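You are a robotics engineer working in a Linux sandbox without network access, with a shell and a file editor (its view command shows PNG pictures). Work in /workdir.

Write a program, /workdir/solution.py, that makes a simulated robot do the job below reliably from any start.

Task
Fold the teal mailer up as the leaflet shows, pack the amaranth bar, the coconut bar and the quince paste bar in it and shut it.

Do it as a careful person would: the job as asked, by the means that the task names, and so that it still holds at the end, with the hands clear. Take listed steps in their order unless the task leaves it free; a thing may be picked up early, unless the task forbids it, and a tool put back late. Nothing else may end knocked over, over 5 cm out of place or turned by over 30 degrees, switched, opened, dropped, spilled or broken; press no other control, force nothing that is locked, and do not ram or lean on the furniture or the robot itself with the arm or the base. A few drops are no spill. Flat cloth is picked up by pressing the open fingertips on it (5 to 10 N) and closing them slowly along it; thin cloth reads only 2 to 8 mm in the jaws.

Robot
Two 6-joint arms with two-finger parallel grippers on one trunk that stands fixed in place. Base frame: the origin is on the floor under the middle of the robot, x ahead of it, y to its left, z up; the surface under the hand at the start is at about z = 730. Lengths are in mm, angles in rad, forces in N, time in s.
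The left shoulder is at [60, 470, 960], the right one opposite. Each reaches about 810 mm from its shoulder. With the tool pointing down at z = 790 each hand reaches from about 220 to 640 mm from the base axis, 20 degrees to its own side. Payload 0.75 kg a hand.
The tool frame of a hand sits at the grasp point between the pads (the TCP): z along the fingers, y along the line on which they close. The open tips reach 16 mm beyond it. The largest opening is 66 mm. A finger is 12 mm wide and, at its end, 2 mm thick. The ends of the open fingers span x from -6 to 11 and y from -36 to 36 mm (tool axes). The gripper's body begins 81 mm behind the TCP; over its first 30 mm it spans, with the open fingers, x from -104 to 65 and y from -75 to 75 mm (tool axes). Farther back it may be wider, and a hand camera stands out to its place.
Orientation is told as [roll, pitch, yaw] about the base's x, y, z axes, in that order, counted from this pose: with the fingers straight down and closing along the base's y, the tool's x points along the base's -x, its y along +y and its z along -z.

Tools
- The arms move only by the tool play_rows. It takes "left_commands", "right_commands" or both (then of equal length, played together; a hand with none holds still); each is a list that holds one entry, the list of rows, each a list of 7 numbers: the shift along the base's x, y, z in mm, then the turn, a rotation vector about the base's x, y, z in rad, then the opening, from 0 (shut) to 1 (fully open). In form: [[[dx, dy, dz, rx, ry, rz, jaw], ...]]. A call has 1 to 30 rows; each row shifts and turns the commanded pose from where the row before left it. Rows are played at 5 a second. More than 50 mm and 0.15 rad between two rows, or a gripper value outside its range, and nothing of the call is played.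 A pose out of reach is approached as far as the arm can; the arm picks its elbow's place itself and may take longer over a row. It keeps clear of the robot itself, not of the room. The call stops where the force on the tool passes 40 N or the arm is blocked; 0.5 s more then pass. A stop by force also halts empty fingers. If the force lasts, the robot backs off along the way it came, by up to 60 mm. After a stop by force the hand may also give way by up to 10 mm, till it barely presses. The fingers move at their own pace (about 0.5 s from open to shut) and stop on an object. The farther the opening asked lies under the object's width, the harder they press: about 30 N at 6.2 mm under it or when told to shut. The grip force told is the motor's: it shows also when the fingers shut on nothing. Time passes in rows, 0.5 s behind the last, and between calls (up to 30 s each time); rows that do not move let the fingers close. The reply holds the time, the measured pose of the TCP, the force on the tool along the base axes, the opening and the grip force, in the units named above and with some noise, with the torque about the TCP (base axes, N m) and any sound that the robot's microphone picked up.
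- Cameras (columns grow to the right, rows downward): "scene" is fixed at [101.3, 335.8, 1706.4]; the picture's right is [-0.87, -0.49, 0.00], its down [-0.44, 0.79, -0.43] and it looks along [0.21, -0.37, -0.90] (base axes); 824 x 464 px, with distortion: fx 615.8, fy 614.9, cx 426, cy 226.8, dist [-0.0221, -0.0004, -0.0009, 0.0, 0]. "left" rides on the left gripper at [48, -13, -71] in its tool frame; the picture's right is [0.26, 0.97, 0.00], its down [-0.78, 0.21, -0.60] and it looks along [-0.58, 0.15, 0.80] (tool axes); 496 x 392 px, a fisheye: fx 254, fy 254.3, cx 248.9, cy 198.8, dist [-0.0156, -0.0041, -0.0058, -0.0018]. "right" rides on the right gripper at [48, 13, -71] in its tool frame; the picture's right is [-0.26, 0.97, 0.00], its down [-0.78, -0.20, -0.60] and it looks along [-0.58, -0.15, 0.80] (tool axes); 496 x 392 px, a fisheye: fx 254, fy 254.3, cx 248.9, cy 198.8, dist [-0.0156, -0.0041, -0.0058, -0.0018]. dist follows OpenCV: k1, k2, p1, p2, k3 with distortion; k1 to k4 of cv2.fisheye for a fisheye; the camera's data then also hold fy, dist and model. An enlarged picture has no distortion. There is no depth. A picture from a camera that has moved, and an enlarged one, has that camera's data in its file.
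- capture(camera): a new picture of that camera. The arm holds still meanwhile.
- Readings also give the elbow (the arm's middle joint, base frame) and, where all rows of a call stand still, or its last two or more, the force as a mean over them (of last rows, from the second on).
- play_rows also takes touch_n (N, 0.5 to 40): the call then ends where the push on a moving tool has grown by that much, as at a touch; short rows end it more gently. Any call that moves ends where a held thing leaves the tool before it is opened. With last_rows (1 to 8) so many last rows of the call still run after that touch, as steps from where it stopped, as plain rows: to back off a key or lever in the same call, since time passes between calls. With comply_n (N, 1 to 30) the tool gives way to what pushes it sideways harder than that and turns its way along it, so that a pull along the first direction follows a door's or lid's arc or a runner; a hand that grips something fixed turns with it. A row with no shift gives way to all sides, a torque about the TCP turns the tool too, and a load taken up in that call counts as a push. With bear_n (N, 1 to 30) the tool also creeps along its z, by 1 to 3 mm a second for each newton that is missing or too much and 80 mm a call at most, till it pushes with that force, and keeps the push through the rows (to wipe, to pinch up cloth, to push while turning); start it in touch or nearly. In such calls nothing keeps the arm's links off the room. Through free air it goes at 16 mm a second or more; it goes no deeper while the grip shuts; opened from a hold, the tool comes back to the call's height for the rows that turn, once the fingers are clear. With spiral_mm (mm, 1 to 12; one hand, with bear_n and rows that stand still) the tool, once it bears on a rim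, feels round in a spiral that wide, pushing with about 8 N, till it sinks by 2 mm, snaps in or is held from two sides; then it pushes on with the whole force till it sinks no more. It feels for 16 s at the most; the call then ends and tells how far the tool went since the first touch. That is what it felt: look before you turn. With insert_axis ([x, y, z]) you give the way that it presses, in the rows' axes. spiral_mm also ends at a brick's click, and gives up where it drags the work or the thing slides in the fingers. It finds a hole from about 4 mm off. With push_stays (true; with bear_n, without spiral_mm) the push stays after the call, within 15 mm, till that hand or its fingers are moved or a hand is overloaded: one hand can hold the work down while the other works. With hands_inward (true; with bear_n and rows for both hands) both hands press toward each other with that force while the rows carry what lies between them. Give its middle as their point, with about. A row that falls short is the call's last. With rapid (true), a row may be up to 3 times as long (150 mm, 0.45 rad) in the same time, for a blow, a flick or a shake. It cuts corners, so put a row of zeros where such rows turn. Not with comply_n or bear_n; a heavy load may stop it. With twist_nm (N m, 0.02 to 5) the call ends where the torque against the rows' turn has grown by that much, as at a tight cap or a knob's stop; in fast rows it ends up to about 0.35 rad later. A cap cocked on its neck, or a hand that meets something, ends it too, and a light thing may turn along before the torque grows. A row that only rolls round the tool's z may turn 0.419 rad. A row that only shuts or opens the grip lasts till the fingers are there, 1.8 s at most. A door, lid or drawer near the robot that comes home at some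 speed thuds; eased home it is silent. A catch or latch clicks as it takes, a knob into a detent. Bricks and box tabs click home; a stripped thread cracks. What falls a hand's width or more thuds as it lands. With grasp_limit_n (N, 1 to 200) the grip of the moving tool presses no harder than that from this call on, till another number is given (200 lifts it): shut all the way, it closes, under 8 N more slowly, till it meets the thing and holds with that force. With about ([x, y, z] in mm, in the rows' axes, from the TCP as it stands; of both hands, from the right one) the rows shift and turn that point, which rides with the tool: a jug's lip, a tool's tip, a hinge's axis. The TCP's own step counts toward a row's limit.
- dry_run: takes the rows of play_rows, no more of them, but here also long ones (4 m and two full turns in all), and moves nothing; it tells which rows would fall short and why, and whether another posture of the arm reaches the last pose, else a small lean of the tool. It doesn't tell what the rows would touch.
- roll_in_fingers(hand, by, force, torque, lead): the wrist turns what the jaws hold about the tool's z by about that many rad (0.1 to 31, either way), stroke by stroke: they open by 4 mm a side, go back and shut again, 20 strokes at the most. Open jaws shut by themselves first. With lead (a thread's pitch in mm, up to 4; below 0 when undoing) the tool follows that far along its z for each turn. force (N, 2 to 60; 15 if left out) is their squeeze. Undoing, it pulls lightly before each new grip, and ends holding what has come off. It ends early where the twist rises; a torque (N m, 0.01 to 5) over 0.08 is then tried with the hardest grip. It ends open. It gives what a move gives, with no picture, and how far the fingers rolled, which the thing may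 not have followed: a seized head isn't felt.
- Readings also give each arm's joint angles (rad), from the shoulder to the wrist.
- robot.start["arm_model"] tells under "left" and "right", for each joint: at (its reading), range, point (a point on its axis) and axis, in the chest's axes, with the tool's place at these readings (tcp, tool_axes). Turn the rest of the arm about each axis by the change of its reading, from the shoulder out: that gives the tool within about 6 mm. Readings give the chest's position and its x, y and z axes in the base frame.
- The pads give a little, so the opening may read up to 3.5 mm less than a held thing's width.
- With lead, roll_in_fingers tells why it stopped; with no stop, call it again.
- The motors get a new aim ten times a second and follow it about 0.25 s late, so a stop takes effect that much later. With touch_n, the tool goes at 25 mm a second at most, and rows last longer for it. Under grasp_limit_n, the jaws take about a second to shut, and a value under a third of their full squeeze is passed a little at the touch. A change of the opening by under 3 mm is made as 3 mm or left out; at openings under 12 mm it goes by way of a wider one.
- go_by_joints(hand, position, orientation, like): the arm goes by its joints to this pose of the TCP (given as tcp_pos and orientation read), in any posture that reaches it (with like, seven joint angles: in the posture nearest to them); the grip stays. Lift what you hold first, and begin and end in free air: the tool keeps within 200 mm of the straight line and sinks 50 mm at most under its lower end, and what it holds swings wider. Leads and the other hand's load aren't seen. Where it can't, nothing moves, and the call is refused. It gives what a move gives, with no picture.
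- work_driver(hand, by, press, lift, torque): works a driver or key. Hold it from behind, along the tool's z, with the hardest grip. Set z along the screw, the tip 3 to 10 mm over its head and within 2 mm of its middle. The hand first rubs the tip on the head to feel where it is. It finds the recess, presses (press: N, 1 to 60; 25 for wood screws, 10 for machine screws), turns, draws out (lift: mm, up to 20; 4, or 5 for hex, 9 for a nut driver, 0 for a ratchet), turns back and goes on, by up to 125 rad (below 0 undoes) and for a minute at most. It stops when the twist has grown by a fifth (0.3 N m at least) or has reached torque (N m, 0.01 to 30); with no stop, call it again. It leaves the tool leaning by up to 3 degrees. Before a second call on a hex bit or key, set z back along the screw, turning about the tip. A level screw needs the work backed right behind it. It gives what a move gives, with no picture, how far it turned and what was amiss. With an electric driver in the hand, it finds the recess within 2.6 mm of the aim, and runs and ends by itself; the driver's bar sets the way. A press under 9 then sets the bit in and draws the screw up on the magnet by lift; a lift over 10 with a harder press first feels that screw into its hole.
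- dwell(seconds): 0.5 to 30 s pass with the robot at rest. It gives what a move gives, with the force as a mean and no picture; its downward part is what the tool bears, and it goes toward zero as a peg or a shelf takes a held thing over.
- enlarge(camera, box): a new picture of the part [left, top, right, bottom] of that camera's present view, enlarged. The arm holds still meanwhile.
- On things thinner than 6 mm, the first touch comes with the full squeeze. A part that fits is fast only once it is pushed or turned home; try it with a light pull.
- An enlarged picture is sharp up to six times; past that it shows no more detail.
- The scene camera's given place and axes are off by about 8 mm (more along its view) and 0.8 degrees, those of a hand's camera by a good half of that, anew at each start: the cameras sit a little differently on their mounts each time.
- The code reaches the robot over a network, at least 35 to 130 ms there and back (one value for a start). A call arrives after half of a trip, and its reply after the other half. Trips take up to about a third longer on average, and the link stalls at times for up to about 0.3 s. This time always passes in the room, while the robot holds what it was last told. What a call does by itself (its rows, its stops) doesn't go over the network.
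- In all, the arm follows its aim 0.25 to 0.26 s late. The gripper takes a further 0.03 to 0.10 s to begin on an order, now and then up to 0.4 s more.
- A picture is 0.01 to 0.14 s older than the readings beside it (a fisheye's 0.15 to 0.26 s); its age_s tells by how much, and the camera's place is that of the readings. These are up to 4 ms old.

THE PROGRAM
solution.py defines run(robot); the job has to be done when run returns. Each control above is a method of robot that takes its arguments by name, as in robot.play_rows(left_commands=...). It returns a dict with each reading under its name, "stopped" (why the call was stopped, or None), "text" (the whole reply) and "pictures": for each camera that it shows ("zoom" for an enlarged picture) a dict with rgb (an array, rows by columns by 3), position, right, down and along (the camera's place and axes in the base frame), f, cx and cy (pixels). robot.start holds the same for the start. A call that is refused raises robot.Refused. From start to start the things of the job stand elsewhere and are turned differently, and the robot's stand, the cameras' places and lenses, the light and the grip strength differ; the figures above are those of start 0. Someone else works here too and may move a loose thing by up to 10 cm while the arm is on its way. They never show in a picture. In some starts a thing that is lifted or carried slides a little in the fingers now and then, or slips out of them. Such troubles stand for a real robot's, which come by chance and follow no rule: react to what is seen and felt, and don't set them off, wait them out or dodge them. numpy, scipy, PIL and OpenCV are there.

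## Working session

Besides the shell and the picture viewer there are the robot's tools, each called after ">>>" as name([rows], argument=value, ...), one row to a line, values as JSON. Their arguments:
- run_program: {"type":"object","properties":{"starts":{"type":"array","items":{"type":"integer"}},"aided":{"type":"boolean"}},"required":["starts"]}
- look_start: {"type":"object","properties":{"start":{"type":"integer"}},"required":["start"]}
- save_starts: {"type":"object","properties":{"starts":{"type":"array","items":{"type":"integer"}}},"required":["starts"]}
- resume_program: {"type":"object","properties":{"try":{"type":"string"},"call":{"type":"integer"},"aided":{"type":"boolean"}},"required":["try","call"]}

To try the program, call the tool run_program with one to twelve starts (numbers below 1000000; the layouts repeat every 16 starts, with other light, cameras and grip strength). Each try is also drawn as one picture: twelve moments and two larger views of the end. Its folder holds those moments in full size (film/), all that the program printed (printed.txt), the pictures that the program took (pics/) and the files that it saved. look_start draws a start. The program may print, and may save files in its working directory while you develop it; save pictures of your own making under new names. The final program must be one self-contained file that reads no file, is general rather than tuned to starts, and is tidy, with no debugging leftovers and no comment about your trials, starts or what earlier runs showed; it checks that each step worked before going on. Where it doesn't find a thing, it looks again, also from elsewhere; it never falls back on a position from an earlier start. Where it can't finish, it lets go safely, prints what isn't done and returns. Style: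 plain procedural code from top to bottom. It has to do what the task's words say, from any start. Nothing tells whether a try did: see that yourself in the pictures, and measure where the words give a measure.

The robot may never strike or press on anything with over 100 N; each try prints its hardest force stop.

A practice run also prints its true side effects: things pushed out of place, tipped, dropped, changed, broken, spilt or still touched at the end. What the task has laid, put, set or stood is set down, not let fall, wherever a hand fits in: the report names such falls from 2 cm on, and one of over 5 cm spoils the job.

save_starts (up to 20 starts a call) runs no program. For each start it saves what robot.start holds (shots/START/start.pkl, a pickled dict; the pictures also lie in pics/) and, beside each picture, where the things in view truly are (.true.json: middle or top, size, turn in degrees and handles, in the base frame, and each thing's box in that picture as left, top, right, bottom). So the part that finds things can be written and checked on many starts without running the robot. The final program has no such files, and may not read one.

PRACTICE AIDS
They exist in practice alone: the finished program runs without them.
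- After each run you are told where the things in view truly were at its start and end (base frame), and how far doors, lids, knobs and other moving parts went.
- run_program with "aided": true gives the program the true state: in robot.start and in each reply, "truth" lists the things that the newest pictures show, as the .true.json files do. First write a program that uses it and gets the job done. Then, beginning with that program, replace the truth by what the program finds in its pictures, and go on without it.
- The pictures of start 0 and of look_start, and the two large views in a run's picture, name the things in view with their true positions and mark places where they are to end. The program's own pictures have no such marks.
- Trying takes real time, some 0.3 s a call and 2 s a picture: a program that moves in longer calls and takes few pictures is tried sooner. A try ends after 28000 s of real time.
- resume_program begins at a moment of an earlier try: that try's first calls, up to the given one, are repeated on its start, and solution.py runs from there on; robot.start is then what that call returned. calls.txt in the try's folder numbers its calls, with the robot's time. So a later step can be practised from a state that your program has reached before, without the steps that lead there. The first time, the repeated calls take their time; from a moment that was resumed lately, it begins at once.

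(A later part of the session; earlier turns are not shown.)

```bash
cd /workdir; ls -la . dev runs | head -120; cat dev/base.py dev/model.py
```

```text
.:
total 56
drwxr-xr-x  7 agent agent  4096 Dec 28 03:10 .
drwxr-xr-x 22 root  root   4096 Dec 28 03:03 ..
drwxr-xr-x  2 agent agent  4096 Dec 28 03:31 dev
-rw-r--r--  1 agent agent  1159 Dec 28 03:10 geo.py
drwxr-xr-x  2 agent agent  4096 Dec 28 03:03 pics
drwxr-xr-x 10 agent agent  4096 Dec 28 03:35 runs
drwxr-xr-x 18 agent agent  4096 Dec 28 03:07 shots
-rw-r--r--  1 agent agent   344 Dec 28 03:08 show.py
-rw-r--r--  1 agent agent 20192 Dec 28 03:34 solution.py
drwxr-xr-x  3 agent agent  4096 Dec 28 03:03 start0

dev:
total 1864
drwxr-xr-x 2 agent agent    4096 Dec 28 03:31 .
drwxr-xr-x 7 agent agent    4096 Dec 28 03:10 ..
-rw-r--r-- 1 agent agent    3202 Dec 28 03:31 base.py
-rw-r--r-- 1 agent agent  109943 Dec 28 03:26 cal_all.pkl
-rw-r--r-- 1 agent agent    1203 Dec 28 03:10 e1.py
-rw-r--r-- 1 agent agent     908 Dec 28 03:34 e2.py
-rw-r--r-- 1 agent agent    1285 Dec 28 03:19 e3.py
-rw-r--r-- 1 agent agent     688 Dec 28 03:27 e4.py
-rw-r--r-- 1 agent agent    2255 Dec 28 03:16 exp.py
-rw-r--r-- 1 agent agent    2242 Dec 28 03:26 hand.py
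-rw-r--r-- 1 agent agent    1540 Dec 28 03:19 kin.py
-rw-r--r-- 1 agent agent     201 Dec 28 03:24 lib.py
-rw-r--r-- 1 agent agent     100 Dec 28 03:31 mk.sh
-rw-r--r-- 1 agent agent    4958 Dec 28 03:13 model.py
-rw-r--r-- 1 agent agent     676 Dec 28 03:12 mont.py
-rw-r--r-- 1 agent agent    7342 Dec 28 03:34 mot.py
-rw-r--r-- 1 agent agent 1680044 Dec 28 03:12 rect.png
-rw-r--r-- 1 agent agent    1099 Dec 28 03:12 rect.py
-rw-r--r-- 1 agent agent    1130 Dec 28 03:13 rect2.py
-rw-r--r-- 1 agent agent     810 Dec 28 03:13 t1.py
-rw-r--r-- 1 agent agent    1058 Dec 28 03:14 t2.py
-rw-r--r-- 1 agent agent    3043 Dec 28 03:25 t3.py
-rw-r--r-- 1 agent agent     807 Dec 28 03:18 t4.py
-rw-r--r-- 1 agent agent    1207 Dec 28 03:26 t5.py
-rw-r--r-- 1 agent agent     355 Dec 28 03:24 t6.py
-rw-r--r-- 1 agent agent     935 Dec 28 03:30 t7.py
-rw-r--r-- 1 agent agent    1781 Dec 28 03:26 t8.py
-rw-r--r-- 1 agent agent     742 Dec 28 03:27 t9.py

runs:
total 40
drwxr-xr-x 10 agent agent 4096 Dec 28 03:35 .
drwxr-xr-x  7 agent agent 4096 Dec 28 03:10 ..
drwxr-xr-x  4 agent agent 4096 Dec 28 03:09 002_start3
drwxr-xr-x  4 agent agent 4096 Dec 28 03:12 003_start3
drwxr-xr-x  4 agent agent 4096 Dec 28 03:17 004_start11
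drwxr-xr-x  4 agent agent 4096 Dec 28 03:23 005_start13
drwxr-xr-x  4 agent agent 4096 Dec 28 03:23 005_start8
drwxr-xr-x  4 agent agent 4096 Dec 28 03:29 006_start8
drwxr-xr-x  4 agent agent 4096 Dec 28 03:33 007_start8
drwxr-xr-x  4 agent agent 4096 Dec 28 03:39 008_start8
import numpy as np, cv2, pickle
from scipy.spatial.transform import Rotation as Rot
R0=np.diag([-1.,1.,-1.])
def unit(v):
    v=np.asarray(v,float); return v/np.linalg.norm(v)
def rv(v): return Rot.from_rotvec(np.asarray(v,float)).as_matrix()
def logR(R): return Rot.from_matrix(R).as_rotvec()
def pose_of(r,h):
    return np.array(r[h+'_tcp_pos'],float), Rot.from_euler('xyz',r[h+'_orientation']).as_matrix()@R0
def frame(z,y):
    z=unit(z); y=np.asarray(y,float); y=unit(y-z*(y@z)); return np.column_stack([np.cross(y,z),y,z])
def cam_of(p):
    return np.array(p['position'],float), np.column_stack([p['right'],p['down'],p['along']]).astype(float)
def project(p,X,pose=None):
    t,R=pose if pose is not None else cam_of(p)
    q=(np.atleast_2d(X)-t)@R
    x,y=q[:,0]/q[:,2],q[:,1]/q[:,2]
    m=p.get('model'); fy=p.get('fy',p['f'])
    if m=='fisheye':
        r=np.hypot(q[:,0],q[:,1])+1e-9; th=np.arctan2(r,q[:,2]); k=p['dist']; t2=th*th
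        d=th*(1+t2*(k[0]+t2*(k[1]+t2*(k[2]+t2*k[3])))); x,y=q[:,0]/r*d,q[:,1]/r*d
    elif m is not None:
        k=p['dist']; r2=x*x+y*y; g=1+r2*(k[0]+r2*(k[1]+r2*k[4]))
        x,y=x*g+2*k[2]*x*y+k[3]*(r2+2*x*x), y*g+k[2]*(r2+2*y*y)+2*k[3]*x*y
    return np.column_stack([p['f']*x+p['cx'],fy*y+p['cy']])
class S: pass
def init(robot):
    S.robot=robot; S.r=robot.start; S.cmd={h:pose_of(robot.start,h) for h in('left','right')}
    S.jaw={h:robot.start[h+'_width']/66 for h in('left','right')}; S.jaw={h:min(1,max(0,v)) for h,v in S.jaw.items()}; S.log=[]; S.truth={}
    note(robot.start)
def note(r):
    for t in r.get('truth') or []: S.truth[t['name']]=t
def rows_to(p0,Ra,p1,Rb,j,n):
    d=(p1-p0)/n; w=logR(Rb@Ra.T)/n
    return [[*map(float,d),*map(float,w),float(j)]]*n
def play(rows,**kw):
    r=S.robot.play_rows(**{h+'_commands':[v] for h,v in rows.items()},**kw); S.r=r
    for h,v in rows.items():
        p,R=S.cmd[h]
        for q in v: p=p+q[:3]; R=rv(q[3:6])@R
        S.cmd[h]=(p,R); S.jaw[h]=v[-1][6]
    if r['stopped']:
        print('STOP',r['stopped'])
        for h in rows: S.cmd[h]=pose_of(r,h)
    S.log.append((dict(S.cmd),{k:v for k,v in r.items() if k not in('pictures','truth')}))
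    return r
def go(h,p,R=None,j=None,step=30,turn=.12,**kw):
    p0,Ra=S.cmd[h]; p=np.array(p,float); R=Ra if R is None else R; j=S.jaw[h] if j is None else j
    n=max(1,int(np.ceil(max(np.linalg.norm(p-p0)/step,np.linalg.norm(logR(R@Ra.T))/turn))))
    rows=rows_to(p0,Ra,p,R,j,n)
    for i in range(0,n,30):
        r=play({h:rows[i:i+30]},**kw)
        if r['stopped']: break
    return r
def st(h,tag=''):
    p,R=pose_of(S.r,h); c,Rc=S.cmd[h]
    print(tag,h,'p',p.round(1),'err',(p-c).round(1),np.degrees(logR(R@Rc.T)).round(1),'F',S.r[h+'_ft_force'],'w',S.r[h+'_width'])
def cap(c):
    r=S.robot.capture(camera=c); note(r); return r['pictures'][c]
def zoom(c,box):
    r=S.robot.enlarge(camera=c,box=[float(b) for b in box]); note(r); return r['pictures']['zoom']
def zoom_at(X,half):
    p=S.scene
    u=project(p,X)[0]; d=np.linalg.norm(np.array(X)-p['position']); a=half*p['f']/d; b=a*464/824
    return zoom('scene',[max(0,u[0]-a),max(0,u[1]-b),min(823,u[0]+a),min(463,u[1]+b)])
def save(name,o): pickle.dump(o,open(name,'wb'))
def _mir(pts): return pts+[(-x,y) for x,y in pts[::-1]]
def _panels():
    P={}
    P['base']=(None,None,None,_mir([(83.3,-51.5),(83.3,51.5)]))
    P['front']=('base',(0,-51.5),(-1,0),_mir([(1,-99.2),(6,-100.8),(9.4,-104.4),(11.2,-110.1),(80.3,-110.1),(80.3,-51.5)]))
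    P['back']=('base',(0,51.5),(1,0),_mir([(80.3,51.5),(80.3,110.6)]))
    P['lid']=('back',(0,110.6),(1,0),_mir([(72.6,110.6),(72.6,210)]))
    P['tuck']=('lid',(0,210),(1,0),_mir([(67.5,210),(67.5,241.4),(65.9,249.3),(61,256.6),(54.2,261.2),(45.7,262.9)]))
    for n,s in(('R',1),('L',-1)):
        def f(pts): return [(s*x,y) for x,y in pts][::s]
        ax=(0,-s)
        P['outer'+n]=('base',(s*83.3,0),ax,f([(83.3,-51.6),(89,-53),(142.4,-53),(142.4,53),(89,53),(83.3,51.6)]))
        P['top'+n]=('outer'+n,(s*142.4,0),ax,f([(142.4,-48.7),(149.2,-48.4),(149.2,48.4),(142.4,48.7)]))
        P['inner'+n]=('top'+n,(s*149.2,0),ax,f([(149.2,-48.4),(205.6,-45.5),(205.6,45.5),(149.2,48.4)]))
        P['fear'+n]=('front',(s*79.9,0),ax,f([(79.9,-108),(101.8,-106.8),(127,-92.4),(127,-59),(122.8,-54.7),(79.9,-54.7)]))
        P['bear'+n]=('back',(s*79.9,0),ax,f([(79.9,54.7),(122.8,54.7),(127,59),(127,92.4),(101.8,106.8),(79.9,108)]))
        P['wing'+n]=('lid',(s*72.1,0),ax,f([(72.1,113.4),(80,114.4),(85.8,116.7),(96.6,123.6),(105.8,132.6),(114,143),(121.9,155.6),(121.9,186),(72.1,204.2)]))
    return P
PANELS=_panels()
def panel_frames(ang):
    T={}
    for n,(par,piv,ax,_) in PANELS.items():
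        if par is None: T[n]=(np.eye(3),np.zeros(3)); continue
        R=rv(np.array([*ax,0.])*np.radians(ang.get(n,0))); p=np.array([*piv,0.])
        Rp,tp=T[par]; T[n]=(Rp@R,Rp@(p-R@p)+tp)
    return T
def inside(poly,q):
    poly=np.asarray(poly); a=poly[None]; b=np.roll(poly,-1,0)[None]; x=q[:,:1]; y=q[:,1:2]
    c=((a[...,1]>y)!=(b[...,1]>y))&(x<(b[...,0]-a[...,0])*(y-a[...,1])/(b[...,1]-a[...,1]+1e-12)+a[...,0])
    return c.sum(1)%2==1
def flat_edges(step=5):
    pts=[];nrm=[]
    for n,(_,_,_,poly) in PANELS.items():
        poly=np.array(poly,float)
        for a,b in zip(poly,np.roll(poly,-1,0)):
            L=np.linalg.norm(b-a)
            if L<4: continue
            d=(b-a)/L; k=max(1,int(L/step))
            for t in (np.arange(k)+.5)/k: pts.append(a+(b-a)*t); nrm.append((d[1],-d[0]))
    pts=np.array(pts); nrm=np.array(nrm); ok=np.ones(len(pts),bool)
    for n,(_,_,_,poly) in PANELS.items():
        for g in(1.2,3,6): ok&=~inside(poly,pts+nrm*g)
    return pts[ok],nrm[ok]
def tealness(rgb):
    f=cv2.GaussianBlur(rgb.astype(np.float32),(0,0),.7); r,g,b=f[...,0],f[...,1],f[...,2]
    return (np.minimum(g,b*1.15)-r)/(g+25), f.max(2)
def sample(im,u):
    return cv2.remap(im,u[...,0].astype(np.float32),u[...,1].astype(np.float32),cv2.INTER_LINEAR,borderValue=float('nan'))
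def fit_flat(p,pose,prior=(15,.08),ranges=(25,16,10,6,4,3,3),dbg=False):
    """pose: camera in blank frame (z=0 mid card)"""
    E,N=flat_edges(); E=np.column_stack([E,np.full(len(E),.4)]); N=np.column_stack([N,0*N[:,0]])
    f=cv2.GaussianBlur(p['rgb'].astype(np.float32),(0,0),.6); ch=f[...,1]*.6+f[...,2]*.4-f[...,0]; T,V=tealness(p['rgb'])
    t0,Rr=pose; x=np.zeros(6)
    def P(x): return t0+x[:3], rv(x[3:])@Rr
    for rg in ranges:
        u=project(p,E,P(x)); n=project(p,E+N*.5,P(x))-u; tg=project(p,E+np.cross(N,[0,0,1])*.5,P(x))-u
        tg/=np.linalg.norm(tg,axis=1)[:,None]; n=n-tg*(n*tg).sum(1)[:,None]; n/=np.linalg.norm(n,axis=1)[:,None]
        s=np.arange(-rg-3,rg+3.1,.5); U=u[:,None]+n[:,None]*s[None,:,None]
        c=sample(ch,U); tt=sample(T,U); v=sample(V,U); k=5
        sc=np.nan_to_num(c[:,:-2*k]-c[:,2*k:],nan=-1); good=(tt[:,:-2*k]>.2)&(tt[:,2*k:]<.15)&(v[:,2*k:]>.5*v[:,:-2*k])
        g=np.nan_to_num(c[:,k-1:-k-1]-c[:,k+1:len(s)-k+1]); sc=np.where(good,g*np.exp(-.5*(s[k:-k]/rg/1.2)**2),0)
        i=sc.argmax(1); ok=(sc.max(1)>3)&(i>0)&(i<sc.shape[1]-1); i=np.clip(i,1,sc.shape[1]-2); a=np.arange(len(i))
        g0,g1,g2=g[a,i-1],g[a,i],g[a,i+1]; off=s[k:-k][i]+.5*np.clip(.5*(g0-g2)/np.minimum(g0-2*g1+g2,-1e-6),-1,1)
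        tgt=(u+n*off[:,None])[ok]; nn=n[ok]; EE=E[ok]
        def res(x): return ((project(p,EE,P(x))-tgt)*nn).sum(1)
        for it in range(4):
            r=res(x); J=np.column_stack([(res(x+d)-r)/e for d,e in zip(np.diag([.01]*3+[1e-4]*3),[.01]*3+[1e-4]*3)])
            w=1/(1+(r/(rg/5))**2); Wp=np.diag([prior[0]**-2]*3+[prior[1]**-2]*3)
            H=(J.T*w)@J/2+Wp; x=x-np.linalg.solve(H,(J.T*w)@r/2+Wp@x)
    r=res(x)
    if dbg:
        im=p['rgb'].copy()
        for q in project(p,E,P(x)): cv2.circle(im,tuple(np.round(q).astype(int)),1,(255,0,0),-1)
        for q in tgt: im[int(round(q[1])),int(round(q[0]))]=(255,255,0)
        return P(x),(int((abs(r)<1.5).sum()),np.median(abs(r)),np.sqrt(np.diag(np.linalg.inv(H)))),im
    return P(x),(int((abs(r)<1.5).sum()),np.median(abs(r)),np.sqrt(np.diag(np.linalg.inv(H))))
CAM={'left':(np.array([48,-13,-71.]),np.array([[.26,.97,0],[-.78,.21,-.6],[-.58,.15,.8]]).T)}
```

```bash
cd /workdir; cat dev/kin.py dev/hand.py dev/mot.py dev/e2.py dev/mk.sh dev/mont.py
```

```text
SIDE={'left':1,'right':-1}
LINKS=np.array([(0,0,0),(60,0,300),(0,0,0),(0,0,300),(0,0,0),(0,0,200.)])
QLO=np.array([-3.05,-1.81,.035,-3.05,-1.83,-3.05]); QHI=np.array([3.05,1.22,3.1,3.05,2.19,3.05])
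def rot_y(a): c,s=np.cos(a),np.sin(a); return np.array([[c,0,s],[0,1,0],[-s,0,c]])
def rot_z(a): c,s=np.cos(a),np.sin(a); return np.array([[c,-s,0],[s,c,0],[0,0,1]])
def chain(h,q):
    s=SIDE[h]; p=np.array([60.,470*s,960.]); R=np.eye(3); P=[];A=[]
    for i,(a,d) in enumerate(zip(q,LINKS)):
        P.append(p)
        if i in(1,2,4): A.append(R[:,1]); R=R@rot_y(a)
        else: A.append(-s*R[:,2]); R=R@rot_z(-s*a)
        p=p+R@d
    return np.array(P),np.array(A),p,R
def jac(h,q):
    P,A,p,R=chain(h,q); return np.vstack([np.cross(A,p-P).T/1000,A.T])
def ik(h,p,R,near=None):
    s=SIDE[h]; w=p-200*R[:,2]-[60,470*s,960]; r=np.hypot(w[0],w[1]); d=np.hypot(r,w[2]); a=np.hypot(60,300)
    if d>a+299: return None
    az=np.arctan2(w[1],w[0]); up=np.arctan2(r,w[2])-np.arccos(np.clip((a*a+d*d-300**2)/(2*a*d),-1,1))
    q2=up-np.arctan2(60,300); q3=np.pi-np.arccos(np.clip((a*a+300**2-d*d)/(2*a*300),-1,1))+np.arctan2(60,300)
    W=(rot_z(az)@rot_y(q2+q3)).T@R; out=[]
    for g in(1,-1):
        q5=g*np.arccos(np.clip(W[2,2],-1,1)); q4=np.arctan2(g*W[1,2],g*W[0,2]); q6=np.arctan2(g*W[2,1],-g*W[2,0])
        out.append(np.array([-s*az,q2,q3,-s*q4,q5,-s*q6]))
    if near is None: return out[0]
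    return min(out,key=lambda q:np.abs(q-near)[3:5].sum())
def joints(r,h):
    q=np.array(r[h+'_joint angles'])[[0,1,3,4,5,6]]; return q
FG=[8.5,-1.55,17.3,.99,.209,.408,.339,.088,-.08]
def mount0(h):
    s=1 if h=='left' else -1
    R=np.array([[.2559*s,-.7758,-.5767],[.9667,.2054*s,.1526*s],[0,-.5966,.8025]]); u,_,vt=np.linalg.svd(R)
    return np.array([48.2,-12.75*s,-70.6]),u@vt
def fpts(g,w):
    xa,xb,za,t,d1x,d1y,d2x,d2y,g0=g; P=[];D=[]
    for s in(1,-1):
        y=w/2+g0
        for a in np.linspace(2,36,18): P.append([xa+d1x*a,s*(y+t+d1y*a),za-a]); D.append([d1x,s*d1y,-1])
        for a in np.linspace(.15,.85,7): P.append([xa+(xb-xa)*a,s*y,za]); D.append([1,0,0])
        for a in np.linspace(2,44,18): P.append([xb-d2x*a,s*(y+d2y*a),za-a]); D.append([d2x,-s*d2y,1])
    return np.array(P),np.array(D)
def cpose(h,x):
    t,R=mount0(h); return t+x[:3],rv(x[3:])@R
def fit_mount(h,p,w):
    from scipy.optimize import least_squares
    P,D=fpts(FG,w)
    def normals(x):
        pose=cpose(h,x); u=project(p,P,pose); tg=project(p,P+D*.1,pose)-u; tg/=np.linalg.norm(tg,axis=1)[:,None]
        n=np.column_stack([tg[:,1],-tg[:,0]]); c=np.repeat([u[:43].mean(0),u[43:].mean(0)],43,0); n*=np.sign(((u-c)*n).sum(1))[:,None]
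        return u,n
    V=cv2.GaussianBlur(p['rgb'].astype(np.float32).max(2),(0,0),.6); G=np.log(V+30); best=None
    for dz in(-9,-4.5,0,4.5,9):
      for dx in np.arange(-10,10.1,1.25):
        for dy in np.arange(-10,10.1,1.25):
            x=np.r_[mount0(h)[1]@[dx,dy,dz],0,0,0]; u,n=normals(x)
            sc=np.nansum(np.clip(sample(G,(u+3*n)[None])-sample(G,(u-3*n)[None]),-.5,.5))
            if best is None or sc>best[0]: best=(sc,x)
    x=best[1]
    for rg in(7,4,2,2):
        u,n=normals(x); s=np.arange(-rg-1,rg+1.1,.5)
        c=sample(V,u[:,None]+n[:,None]*s[None,:,None]); gr=np.nan_to_num(c[:,2:]-c[:,:-2]); i=np.clip(gr.argmax(1),1,gr.shape[1]-2); a=np.arange(len(i))
        g0,g1,g2=gr[a,i-1],gr[a,i],gr[a,i+1]; off=s[1:-1][i]+.5*np.clip(.5*(g0-g2)/np.minimum(g0-2*g1+g2,-1e-6),-1,1); ok=g1>8; tg=u+n*off[:,None]
        o=least_squares(lambda x:np.r_[((project(p,P,cpose(h,x))-tg)*n).sum(1)*ok,x/[4,4,4,.004,.004,.004]*.5],x,loss='cauchy',f_scale=max(.7,rg/5),x_scale=[1,1,1,.005,.005,.005]); x=o.x
    print('mount',h,x[:3].round(1),np.degrees(x[3:]).round(2),np.median(abs(o.fun[:86])).round(2))
    return cpose(h,x)
np.set_printoptions(precision=1,suppress=True,linewidth=200)
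TIP=np.array([3.5,0,17.3]); BAND=np.array([3,22,9.5,4,4,5])*1e-3; BIAS=np.array([0,-15,0,0,0,0])*1e-3
def fk(h,q): return chain(h,q)[2:]
def qread(h): return ik(h,*pose_of(S.r,h),joints(S.r,h))
def qcmd(h): return ik(h,*S.cmd[h],joints(S.r,h))
def set_blank():
    m=S.truth['teal mailer']; S.M=rv([0,0,np.radians(m['yaw'])]); S.c=np.array([*m['centre'][:2],731.])
def byj(h,p,R):
    q=ik(h,np.array(p,float),R); o=Rot.from_matrix(R@R0).as_euler('xyz')
    S.r=S.robot.go_by_joints(hand=h,position=[float(v) for v in p],orientation=[float(v) for v in o],like=[float(v) for v in np.insert(q,2,0)])
    S.cmd[h]=(np.array(p,float),R)
    if S.r['stopped']: print('STOP',S.r['stopped'])
def true_of(h,q,v=None):
    v=S.cal[h] if v is None else v; p,R=fk(h,q+v[:6]); return p+v[6:9]+R@v[9:12],R
def true_pose(h):
    p,R=true_of(h,qread(h)); return p+S.loc[h],R
def q_for(h,p,R,near):
    v=S.cal[h]; q=ik(h,p-S.loc[h]-v[6:9]-R@v[9:12],R,near)
    if q is None: raise RuntimeError('reach %s %s'%(h,p))
    return q-v[:6]
def recal(h):
    from scipy.optimize import least_squares
    sig=np.array([.02,.02,.02,.04,.04,.04,6,6,4,1.5,1.5,1.5])
    def res(v):
        o=[]
        for q,pt,Rt in S.obs[h]:
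            p,R=true_of(h,q,v); o+=[*((p-pt)/1.2),*(logR(R@Rt.T)/.006)]
        return np.r_[o,v/sig]
    S.cal[h]=least_squares(res,S.cal[h],loss='soft_l1',x_scale=sig).x
def look(h,add=True,pr=True):
    pic=cap(h); p,R=true_pose(h); tm,Rm=S.mount[h]
    (t1,R1),q=fit_flat(pic,(S.M.T@(p+R@tm-S.c),S.M.T@R@Rm)); t1=S.M@t1+S.c; Rt=S.M@R1@Rm.T; pt=t1-Rt@tm
    if add: S.obs[h].append((qread(h),pt,Rt)); recal(h)
    p2,R2=true_of(h,qread(h)); S.loc[h]=pt+Rt@TIP-p2-R2@TIP
    if pr: print('look',h[0],q[0],round(q[1],2),q[2][:3],'surprise',S.M.T@(pt+Rt@TIP-p-R@TIP),'loc',S.M.T@S.loc[h])
def tip_off(h,f=0,j=None):
    w=66*(S.jaw[h] if j is None else j); return TIP+[0,f*w/2,0]
def tipB(h,f=0):
    p,R=true_pose(h); return S.M.T@(p+R@tip_off(h,f)-S.c)
def orient(h,zB,yB,at=(0,0,30)):
    best=None
    for s in(1,-1):
        R=frame(zB,np.array(yB)*s); q=ik(h,S.c+S.M@np.array(at,float),S.M@R)
        if q is None: continue
        a=abs(q[5])
        if best is None or a<best[0]: best=(a,R,s)
    return best[1:]
def qrows(h,qs,js):
    """command rows that make the joints follow qs despite friction"""
    q0=qread(h); lag=qcmd(h)-q0; p,R=S.cmd[h]; rows=[]; ref=q0.copy()
    S.sg[h]=np.zeros(6)
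    for q,j in zip(qs,js):
        d=q-ref; mv=np.abs(d)>.0012; lag=np.where(mv,np.sign(d)*BAND+S.bias[h],lag); ref=np.where(mv,q,ref); S.sg[h]=np.where(mv,np.where(np.sign(d)==np.sign(S.sg[h]),S.sg[h]+d,d),S.sg[h])
        p1,R1=fk(h,q+lag); n=int(max(np.linalg.norm(p1-p)/48,np.linalg.norm(logR(R1@R.T))/.145))+1
        rows+=rows_to(p,R,p1,R1,j,n); p,R=p1,R1
    return rows
def run_rows(rows,**kw):
    n=max(len(v) for v in rows.values())
    rows={h:v+[[0.]*6+[v[-1][6]]]*(n-len(v)) for h,v in rows.items()}
    for i in range(0,n,30):
        r=play({h:v[i:i+30] for h,v in rows.items()},**kw)
        ex=[l for l in r['text'].split('\n') if not l.startswith(('left','right','chest','clock'))]
        if ex: print('TEXT',ex)
        if r['stopped']: break
    return r
def plan(h,pts,f=0,step=15,joint=False):
    """pts: (tip in blank frame, R in blank frame or None, jaw or None)"""
    q=qread(h); p,R=true_pose(h); j=S.jaw[h]; t=p+R@tip_off(h,f); qs=[];js=[]
    for tB,RB,j1 in pts:
        RB=S.Rw[h] if RB is None else RB; S.Rw[h]=RB; R1=S.M@RB; j1=j if j1 is None else j1; t1=S.c+S.M@np.array(tB,float)
        n=int(max(np.linalg.norm(t1-t)/step,np.linalg.norm(logR(R1@R.T))/(step/250)))+1; w=logR(R1@R.T)
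        if joint:
            q1=q_for(h,t1-R1@tip_off(h,f,j1),R1,None); n=max(n,int(np.abs(q1-q).max()/.12)+1)
            for a in np.arange(1,n+1)/n: qs.append(q+(q1-q)*a); js.append(j1)
            q=q1
        else:
            for a in np.arange(1,n+1)/n:
                Ra=rv(w*a)@R; ja=j+(j1-j)*a; q=q_for(h,t+(t1-t)*a-Ra@tip_off(h,f,ja),Ra,q); qs.append(q); js.append(ja)
        t,R,j=t1,R1,j1
    return qs,js
def mv(h,t,R=None,j=None,f=0,step=15,fix=0,joint=False,**kw):
    r=run_rows({h:qrows(h,*plan(h,[(t,R,j)],f,step,joint))},**kw)
    for i in range(fix):
        if np.linalg.norm(tipB(h,f)-t)<.8: break
        r=run_rows({h:qrows(h,*plan(h,[(t,None,None)],f,step))})
    return r
def path(h,pts,f=0,step=15,**kw): return run_rows({h:qrows(h,*plan(h,pts,f,step))},**kw)
def learn(h):
    lag=qcmd(h)-qread(h); sg=S.sg[h]; b=S.bias[h]; est=lag-np.sign(sg)*BAND
    S.bias[h]=np.where(np.abs(sg)>.015,b+.8*(est-b),np.clip(b,lag-BAND*1.2,lag+BAND*1.2))
def far(h,t,R,j=None,f=0): r=mv(h,t,R,j,f,step=35,joint=True); learn(h); return r
def free(h,t,R=None,j=None,f=0,fix=2,step=15):
    for i in range(fix+1):
        mv(h,t,R,j,f,step); learn(h)
        if np.linalg.norm(tipB(h,f)-t)<.9: break
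KP=np.array([240,265,227,60,80,20.])
def press(h,FB,f=0,n=2):
    q=qread(h); J=jac(h,q); R=fk(h,q)[1]; F=S.M@np.array(FB,float); tau=J.T@np.r_[F,np.cross(R@tip_off(h,f)/1000,F)]
    p1,R1=fk(h,q+S.bias[h]+tau/KP+BAND*np.tanh(tau/KP/BAND*3))
    return run_rows({h:rows_to(*S.cmd[h],p1,R1,S.jaw[h],n)})
def relB(h,d,**kw): return go(h,S.cmd[h][0]+S.M@np.array(d,float),**kw)
def sb(h,tag='',f=0):
    print(tag,h[0],'tip',tipB(h,f),'lag',((qcmd(h)-qread(h))*1e3).round().astype(int),'F',S.M.T@np.array(S.r[h+'_ft_force']),'w',S.r[h+'_width'])
SHORT={'back wall':'back','front wall':'front','lid':'lid','tuck flap':'tuck'}
for _a,_b in(('left','L'),('right','R')):
    for _c,_d in(('outer wall','outer'),('wall top','top'),('inner wall','inner'),('front ear','fear'),('back ear','bear'),('lid wing','wing')): SHORT[_a+' '+_c]=_d+_b
def angles(tag=''):
    m=S.truth['teal mailer']
    print(tag,'|',m['centre'],m['yaw'],m['tilt'],{SHORT[k[12:]]:t['now'] for k,t in S.truth.items() if 'now' in t and k[12:] in SHORT and abs(t['now'])>.4})
def snap(q,half=130,tag=''):
    zoom_at(S.c+S.M@np.array(q,float),half); angles(tag)
def setup(robot):
    init(robot); set_blank(); H=('left','right'); S.scene=robot.start['pictures']['scene']
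    S.cal={h:np.zeros(12) for h in H}; S.loc={h:np.zeros(3) for h in H}; S.obs={h:[] for h in H}; S.Rw={h:S.M.T@R0 for h in H}; S.bias={h:BIAS.copy() for h in H}; S.mount={}; S.sg={}
    for h in H: byj(h,[330,250*SIDE[h]-60,980],R0)
    for h in H:
        s=SIDE[h]; first=True
        for d,R in(([30,70*s,150],rv([-.3*s,0,0])@R0),([10,20*s,90],rv([-.6*s,0,0])@rv([0,0,-s])@R0),([60,50*s,100],rv([-.3*s,-.3,0])@rv([0,0,.5*s])@R0)):
            far(h,S.M.T@d,S.M.T@R,.95)
            if first: S.mount[h]=fit_mount(h,cap(h),S.r[h+'_width']); first=False
            look(h,pr=False)
        print(h,S.cal[h][:6]*1e3,S.cal[h][6:]); sb(h)
        far(h,S.M.T@([330,250*s-60,950]-S.c),S.M.T@R0)
KEEP=('cmd','jaw','truth','M','c','cal','loc','obs','Rw','bias','mount','scene','sg')
def checkpoint(name):
    save(name+'.pkl',{k:getattr(S,k) for k in KEEP}); print('CHECKPOINT',name,'after call',S.robot.n)
class Count:
    def __init__(s,r,n=0): s.r=r; s.n=n; s.start=r.start; s.Refused=r.Refused
    def __getattr__(s,k):
        def f(**kw): s.n+=1; return getattr(s.r,k)(**kw)
        return f
def restore(robot,d):
    S.robot=robot; S.r=robot.start; S.log=[]
    for k,v in d.items(): setattr(S,k,v)
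def run(robot):
    setup(Count(robot)); checkpoint('c0')
    L,Rr='left','right'
    R,s=orient(L,[.6,0,-1],[0,1,0]); far(L,[-20,0,50],R,0); sb(L); free(L,[-20,0,10]); sb(L); print(S.bias[L]*1e3)
    mv(L,[-20,0,0],step=4); sb(L); press(L,[0,0,-6]); sb(L); press(L,[0,0,-12]); sb(L)
    R,s=orient(Rr,[-.2,0,-1],[1,0,0],[200,0,30])
    far(Rr,[212,25,50],R,.6,s); look(Rr); checkpoint('c1')
    for tilt,jc,d in((.2,.3,(-8,12)),(.05,.3,(-8,12)),(.5,.3,(-8,12)),(.2,.4,(-15,8)),(.2,.3,(-2,12)),(.8,.3,(-8,12))):
        R,s=orient(Rr,[-tilt,0,-1],[1,0,0],[200,0,30])
        free(Rr,[211,25,20],R,.6,s); free(Rr,[211,25,7],f=s); look(Rr); 
        mv(Rr,[210,25,-2],f=s,step=4); press(Rr,[0,0,-2],s); sb(Rr,'down',s)
        go(Rr,S.cmd[Rr][0],j=.6-jc); sb(Rr,'in',s)
        t=tipB(Rr,s); mv(Rr,t+[d[0],0,d[1]],f=s,step=8); sb(Rr,'up',s); snap([150,0,0],tag=str((tilt,jc,d)))
        mv(Rr,[225,25,20],f=s)
cd /workdir; cat dev/base.py dev/model.py dev/kin.py dev/hand.py dev/mot.py dev/$1.py > solution.py
import sys,glob,re
from PIL import Image, ImageDraw
# usage: mont.py run cols width pattern...
run=sorted(glob.glob(f'/workdir/runs/{sys.argv[1]}*'))[-1]; cols=int(sys.argv[2]); w=int(sys.argv[3])
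fs=[]
for p in sys.argv[4:]: fs+=sorted(glob.glob(f'{run}/{p}'))
ims=[Image.open(f).convert('RGB') for f in fs]
ims=[i.resize((w,round(i.height*w/i.width)),Image.LANCZOS) for i in ims]
h=max(i.height for i in ims); rows=(len(ims)+cols-1)//cols
W=Image.new('RGB',(w*cols,h*rows))
for k,(i,f) in enumerate(zip(ims,fs)):
    ImageDraw.Draw(i).text((3,3),f.split('/')[-1][:-4],fill=(255,0,0),font_size=14); W.paste(i,(k%cols*w,k//cols*h))
W.save('/tmp/a.png'); print(len(fs),W.size)
```

View /workdir/start0/pics/000_scene.png

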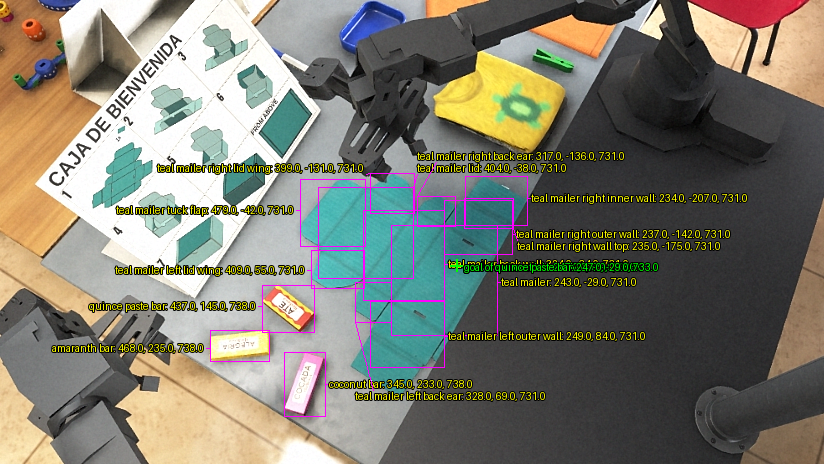

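```bash
cd /workdir; ls runs/002_start3 runs/002_start3/pics runs/008_start8 runs/008_start8/pics pics; cat runs/008_start8/printed.txt | cut -c1-260; cat shots/0/pics/000_scene.true.json | head -c 5000
```

```text
pics:

runs/002_start3:
calls.txt
film
film.png
pics
printed.txt
solution.py

runs/002_start3/pics:
000_left.json
000_left.png
000_right.json
000_right.png
000_scene.json
000_scene.png
002_scene.json
002_scene.png
003_zoom.json
003_zoom.png
004_zoom.json
004_zoom.png
005_zoom.json
005_zoom.png
006_zoom.json
006_zoom.png
007_zoom.json
007_zoom.png
008_zoom.json
008_zoom.png
009_zoom.json
009_zoom.png
010_zoom.json
010_zoom.png

runs/008_start8:
c0.pkl
c1.pkl
calls.txt
film
film.png
pics
printed.txt
solution.py

runs/008_start8/pics:
000_left.json
000_left.png
000_right.json
000_right.png
000_scene.json
000_scene.png
005_left.json
005_left.png
006_left.json
006_left.png
008_left.json
008_left.png
011_left.json
011_left.png
014_right.json
014_right.png
015_right.json
015_right.png
018_right.json
018_right.png
020_right.json
020_right.png
033_right.json
033_right.png
041_right.json
041_right.png
046_zoom.json
046_zoom.png
053_right.json
053_right.png
060_zoom.json
060_zoom.png
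067_right.json
067_right.png
073_zoom.json
073_zoom.png
081_right.json
081_right.png
087_zoom.json
087_zoom.png
096_right.json
096_right.png
102_zoom.json
102_zoom.png
111_right.json
111_right.png
117_zoom.json
117_zoom.png
mount left [-2.7 -3.2 -3.5] [-0.2 -0.1  0.4] 0.13
left [  2.7  -1.    5.4   9.  -13.9   7.4] [ 0.1  2.5  0.6 -0.5  0.  -0.2]
 l tip [-63.1  42.8  97.8] lag [  3  -7 -18  -8   7   8] F [-6.3 -5.9  0.3] w 63.1
mount right [ 4.5  2.9 -8.7] [-0.   0.1  0.2] 0.1
right [  7.9   3.    3.9 -53.2 -10.2 -30.2] [-5.2  6.4  0.5 -0.   0.2 -0.4]
 r tip [ 28.7  70.5 101.6] lag [  0 -43 -12   2   2  -3] F [-1.7  1.1 -2.5] w 63.1
CHECKPOINT c0 after call 18
 l tip [-24.8  -0.9  41.9] lag [  0  -4 -20  12  -1 -11] F [-4.1 -6.3  0.6] w 0.0
 l tip [-21.   -1.5   8.5] lag [  2 -48  -5   4   3   0] F [ 4.9  7.4 -3.1] w 0.0
[ -1.6 -27.3  -7.1   4.1  -1.7  -4.8]
 l tip [-18.1   2.1   3.1] lag [  2  -3 -14   5   0  -5] F [-5.4 -5.9  5.2] w 0.0
 l tip [-18.1   2.2   2.9] lag [-1  6 13 -9  3  3] F [5.  4.3 8.9] w 0.0
 l tip [-18.3   2.2   2.7] lag [  0  26  10 -26  17   8] F [ 8.5  8.9 14.6] w 0.0
look r 73 0.11 [1.  2.1 0.9] surprise [-1.6  1.3  2.6] loc [-0.8  0.3  1.4]
CHECKPOINT c1 after call 27
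look r 40 0.15 [1.5 2.6 1.1] surprise [ 0.9  0.4 -4. ] loc [ 0.2  0.2 -1.7]
down r tip [208.5  25.9  -2.8] lag [ -1 -14   0  -3   3   6] F [-2.   1.7  0.5] w 40.0
in r tip [202.5  26.2  -1.5] lag [  8 -14  -3   4  -2   7] F [3.5 0.3 0.3] w 20.6
up r tip [191.3  29.4  14. ] lag [  4 -37  -7  -2   4   9] F [-0.1  0.9 -2.9] w 20.1
(0.2, 0.3, (-8, 12)) | [355.0, -93.0, 731.0] -105.0 0 {}
look r 32 0.09 [2.3 3.5 1.7] surprise [ 2.9 -3.3  3.7] loc [ 2.6 -2.4  1.5]
down r tip [207.9  25.8  -0.1] lag [  5 -11   1  -4  -3   8] F [ 1.   1.5 10.5] w 39.4
in r tip [200.8  25.7   0.9] lag [11 -6 -8 -3  1  6] F [ 5.9  1.8 12.2] w 28.1
up r tip [200.9  26.3   9.9] lag [ 18 -48 -20  15  -3   2] F [11.5 -0.  -2.8] w 21.1
(0.05, 0.3, (-8, 12)) | [356.0, -90.0, 731.0] -105.0 0 {'topR': 4.5, 'innerR': 4.7}
look r 75 0.23 [0.5 1.2 0.8] surprise [ 3.4 -2.  -2.6] loc [ 4.4 -4.2 -0.7]
down r tip [209.   25.6  -1.9] lag [  1 -15   2  16  -3  -3] F [-1.6 -0.2  0.9] w 39.1
in r tip [203.2  27.6   1.8] lag [  8 -16   1  23   4  -8] F [ 5.8  0.5 -0.1] w 20.9
up r tip [199.   30.4  14.7] lag [ 13 -37 -19   6  15   5] F [10.2 -1.1 -1.9] w 21.2
(0.5, 0.3, (-8, 12)) | [358.0, -87.0, 731.0] -104.0 0 {'topR': 8.1, 'innerR': 8.4}
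look r 40 0.14 [1.8 2.9 1.3] surprise [ 5.7 -4.6 -2.7] loc [ 9.4 -8.  -3.1]
down r tip [210.1  25.9  -2.9] lag [  3 -14   1 -19   4  23] F [-1.5  1.  -0.5] w 40.0
in r tip [203.   25.9  -1.7] lag [ 14 -15  -4  -7  -2  24] F [6.6 0.6 0.7] w 13.9
up r tip [187.9  28.9   8.6] lag [ 10 -40  -6  -5  -3  13] F [ 0.6 -0.6 -4.3] w 12.9
(0.2, 0.4, (-15, 8)) | [360.0, -85.0, 731.0] -103.0 0 {'topR': 0.5, 'innerR': 0.7}
look r 41 0.12 [1.7 2.6 1.1] surprise [ 3.  -1.9  0.1] loc [11.6 -9.4 -2.6]
down r tip [209.3  25.2  -2.9] lag [  1 -13   5  -5   1   4] F [-1.7  1.   0.7] w 40.0
in r tip [204.1  25.1  -1.9] lag [  9 -12  -3   3   1   4] F [4.9 0.3 0.9] w 20.7
up r tip [201.9  26.2  11.8] lag [  6 -39  -2  -1   2   4] F [-0.6  1.6 -3.7] w 19.9
(0.2, 0.3, (-2, 12)) | [361.0, -83.0, 731.0] -103.0 0 {'topR': 0.6, 'innerR': 0.8}
look r 108 0.2 [0.3 0.6 0.6] surprise [-0.9 -2.5  2. ] loc [  8.4 -12.2  -0.2]
down r tip [205.6  29.8   7.2] lag [ -2 -14   6  -3 -14   3] F [-2.  -3.5 14.1] w 38.1
in r tip [201.7  30.5  11.7] lag [  1 -12   6   7   1  -3] F [-1.2  0.7  0.2] w 20.1
up r tip [195.7  34.7  25.8] lag [  8 -35  -8   1  -3   6] F [ 0.7  0.4 -2.1] w 20.1
(0.8, 0.3, (-8, 12)) | [361.0, -83.0, 731.0] -103.0 0 {'topR': 0.6, 'innerR': 0.8}
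{"time_s": 0.0, "things": [{"name": "teal mailer", "centre": [243.0, -29.0, 731.0], "size": [166.0, 103.0, 3.0], "yaw": -93.0, "tilt": 0, "foot_top_z": [730.0, 733.0], "box": [391, 225, 497, 335]}, {"name": "amaranth bar", "centre": [468.0, 235.0, 738.0], "size": [90.0, 36.0, 16.0], "yaw": 36.0, "tilt": 0, "foot_top_z": [730.0, 746.0], "box": [210, 330, 269, 361]}, {"name": "teal mailer inside", "top": [247.0, -29.0, 733.0], "size": [122.0, 76.0], "yaw": -93.0}, {"name": "coconut bar", "centre": [345.0, 233.0, 738.0], "size": [90.0, 32.0, 16.0], "yaw": -76.0, "tilt": 0, "foot_top_z": [730.0, 746.0], "box": [284, 352, 325, 416]}, {"name": "quince paste bar", "centre": [437.0, 145.0, 738.0], "size": [80.0, 36.0, 16.0], "yaw": -8.0, "tilt": 0, "foot_top_z": [730.0, 746.0], "box": [262, 285, 314, 332]}, {"name": "teal mailer back wall", "centre": [324.0, -34.0, 731.0], "moves": "turns", "axis": [-0.05, -1.0, 0.0], "pivot": [295.0, -32.0, 731.0], "now": -0.0, "shut_open": [90.0, 0.0], "box": [363, 210, 444, 300]}, {"name": "teal mailer lid", "centre": [404.0, -38.0, 731.0], "moves": "turns", "axis": [-0.05, -1.0, 0.0], "pivot": [354.0, -35.0, 731.0], "now": -0.0, "shut_open": [90.0, 0.0], "box": [318, 187, 413, 278]}, {"name": "teal mailer right lid wing", "centre": [399.0, -131.0, 731.0], "handles": [[408.0, -152.0, 731.0]], "moves": "turns", "axis": [-1.0, 0.05, 0.0], "pivot": [398.0, -110.0, 731.0], "now": 0.0, "shut_open": [90.0, 0.0], "box": [370, 173, 414, 213]}, {"name": "teal mailer right back ear", "centre": [317.0, -136.0, 731.0], "handles": [[313.0, -152.0, 731.0]], "moves": "turns", "axis": [-1.0, 0.05, 0.0], "pivot": [321.0, -113.0, 731.0], "now": 0.0, "shut_open": [90.0, 0.0], "box": [417, 196, 455, 226]}, {"name": "teal mailer tuck flap", "centre": [479.0, -42.0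, 731.0], "handles": [[497.0, -43.0, 731.0]], "moves": "turns", "axis": [-0.05, -1.0, 0.0], "pivot": [453.0, -41.0, 731.0], "now": -0.0, "shut_open": [90.0, 0.0], "box": [300, 179, 365, 246]}, {"name": "teal mailer left lid wing", "centre": [409.0, 55.0, 731.0], "handles": [[420.0, 75.0, 731.0]], "moves": "turns", "axis": [1.0, -0.05, 0.0], "pivot": [406.0, 34.0, 731.0], "now": 0.0, "shut_open": [90.0, 0.0], "box": [311, 250, 364, 288]}, {"name": "teal mailer left back ear", "centre": [328.0, 69.0, 731.0], "handles": [[325.0, 86.0, 731.0]], "moves": "turns", "axis": [1.0, -0.05, 0.0], "pivot": [329.0, 46.0, 731.0], "now": 0.0, "shut_open": [90.0, 0.0], "box": [355, 282, 391, 322]}, {"name": "teal mailer right outer wall", "centre": [237.0, -142.0, 731.0], "moves": "turns", "axis": [-1.0, 0.05, 0.0], "pivot": [239.0, -112.0, 731.0], "now": -0.0, "shut_open": [90.0, 0.0], "box": [444, 200, 512, 254]}, {"name": "teal mailer right wall top", "centre": [235.0, -175.0, 731.0], "moves": "turns", "axis": [-1.0, 0.05, 0.0], "pivot": [236.0, -171.0, 731.0], "now": -0.0, "shut_open": [90.0, 0.0], "box": [464, 198, 513, 228]}, {"name": "teal mailer left outer wall", "centre": [249.0, 84.0, 731.0], "moves": "turns", "axis": [1.0, -0.05, 0.0], "pivot": [248.0, 54.0, 731.0], "now": -0.0, "shut_open": [90.0, 0.0], "box": [370, 301, 444, 367]}, {"name": "teal mailer right inner wall", "centre": [234.0, -207.0, 731.0], "handles": [[233.0, -228.0, 731.0]], "moves": "turns", "axis": [-1.0, 0.05, 0.0], "pivot": [235.0, -178.0, 731.0], "now": -0.0, "shut_open": [90.0, 0.0], "box": [465, 176, 527, 225]}]}
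```

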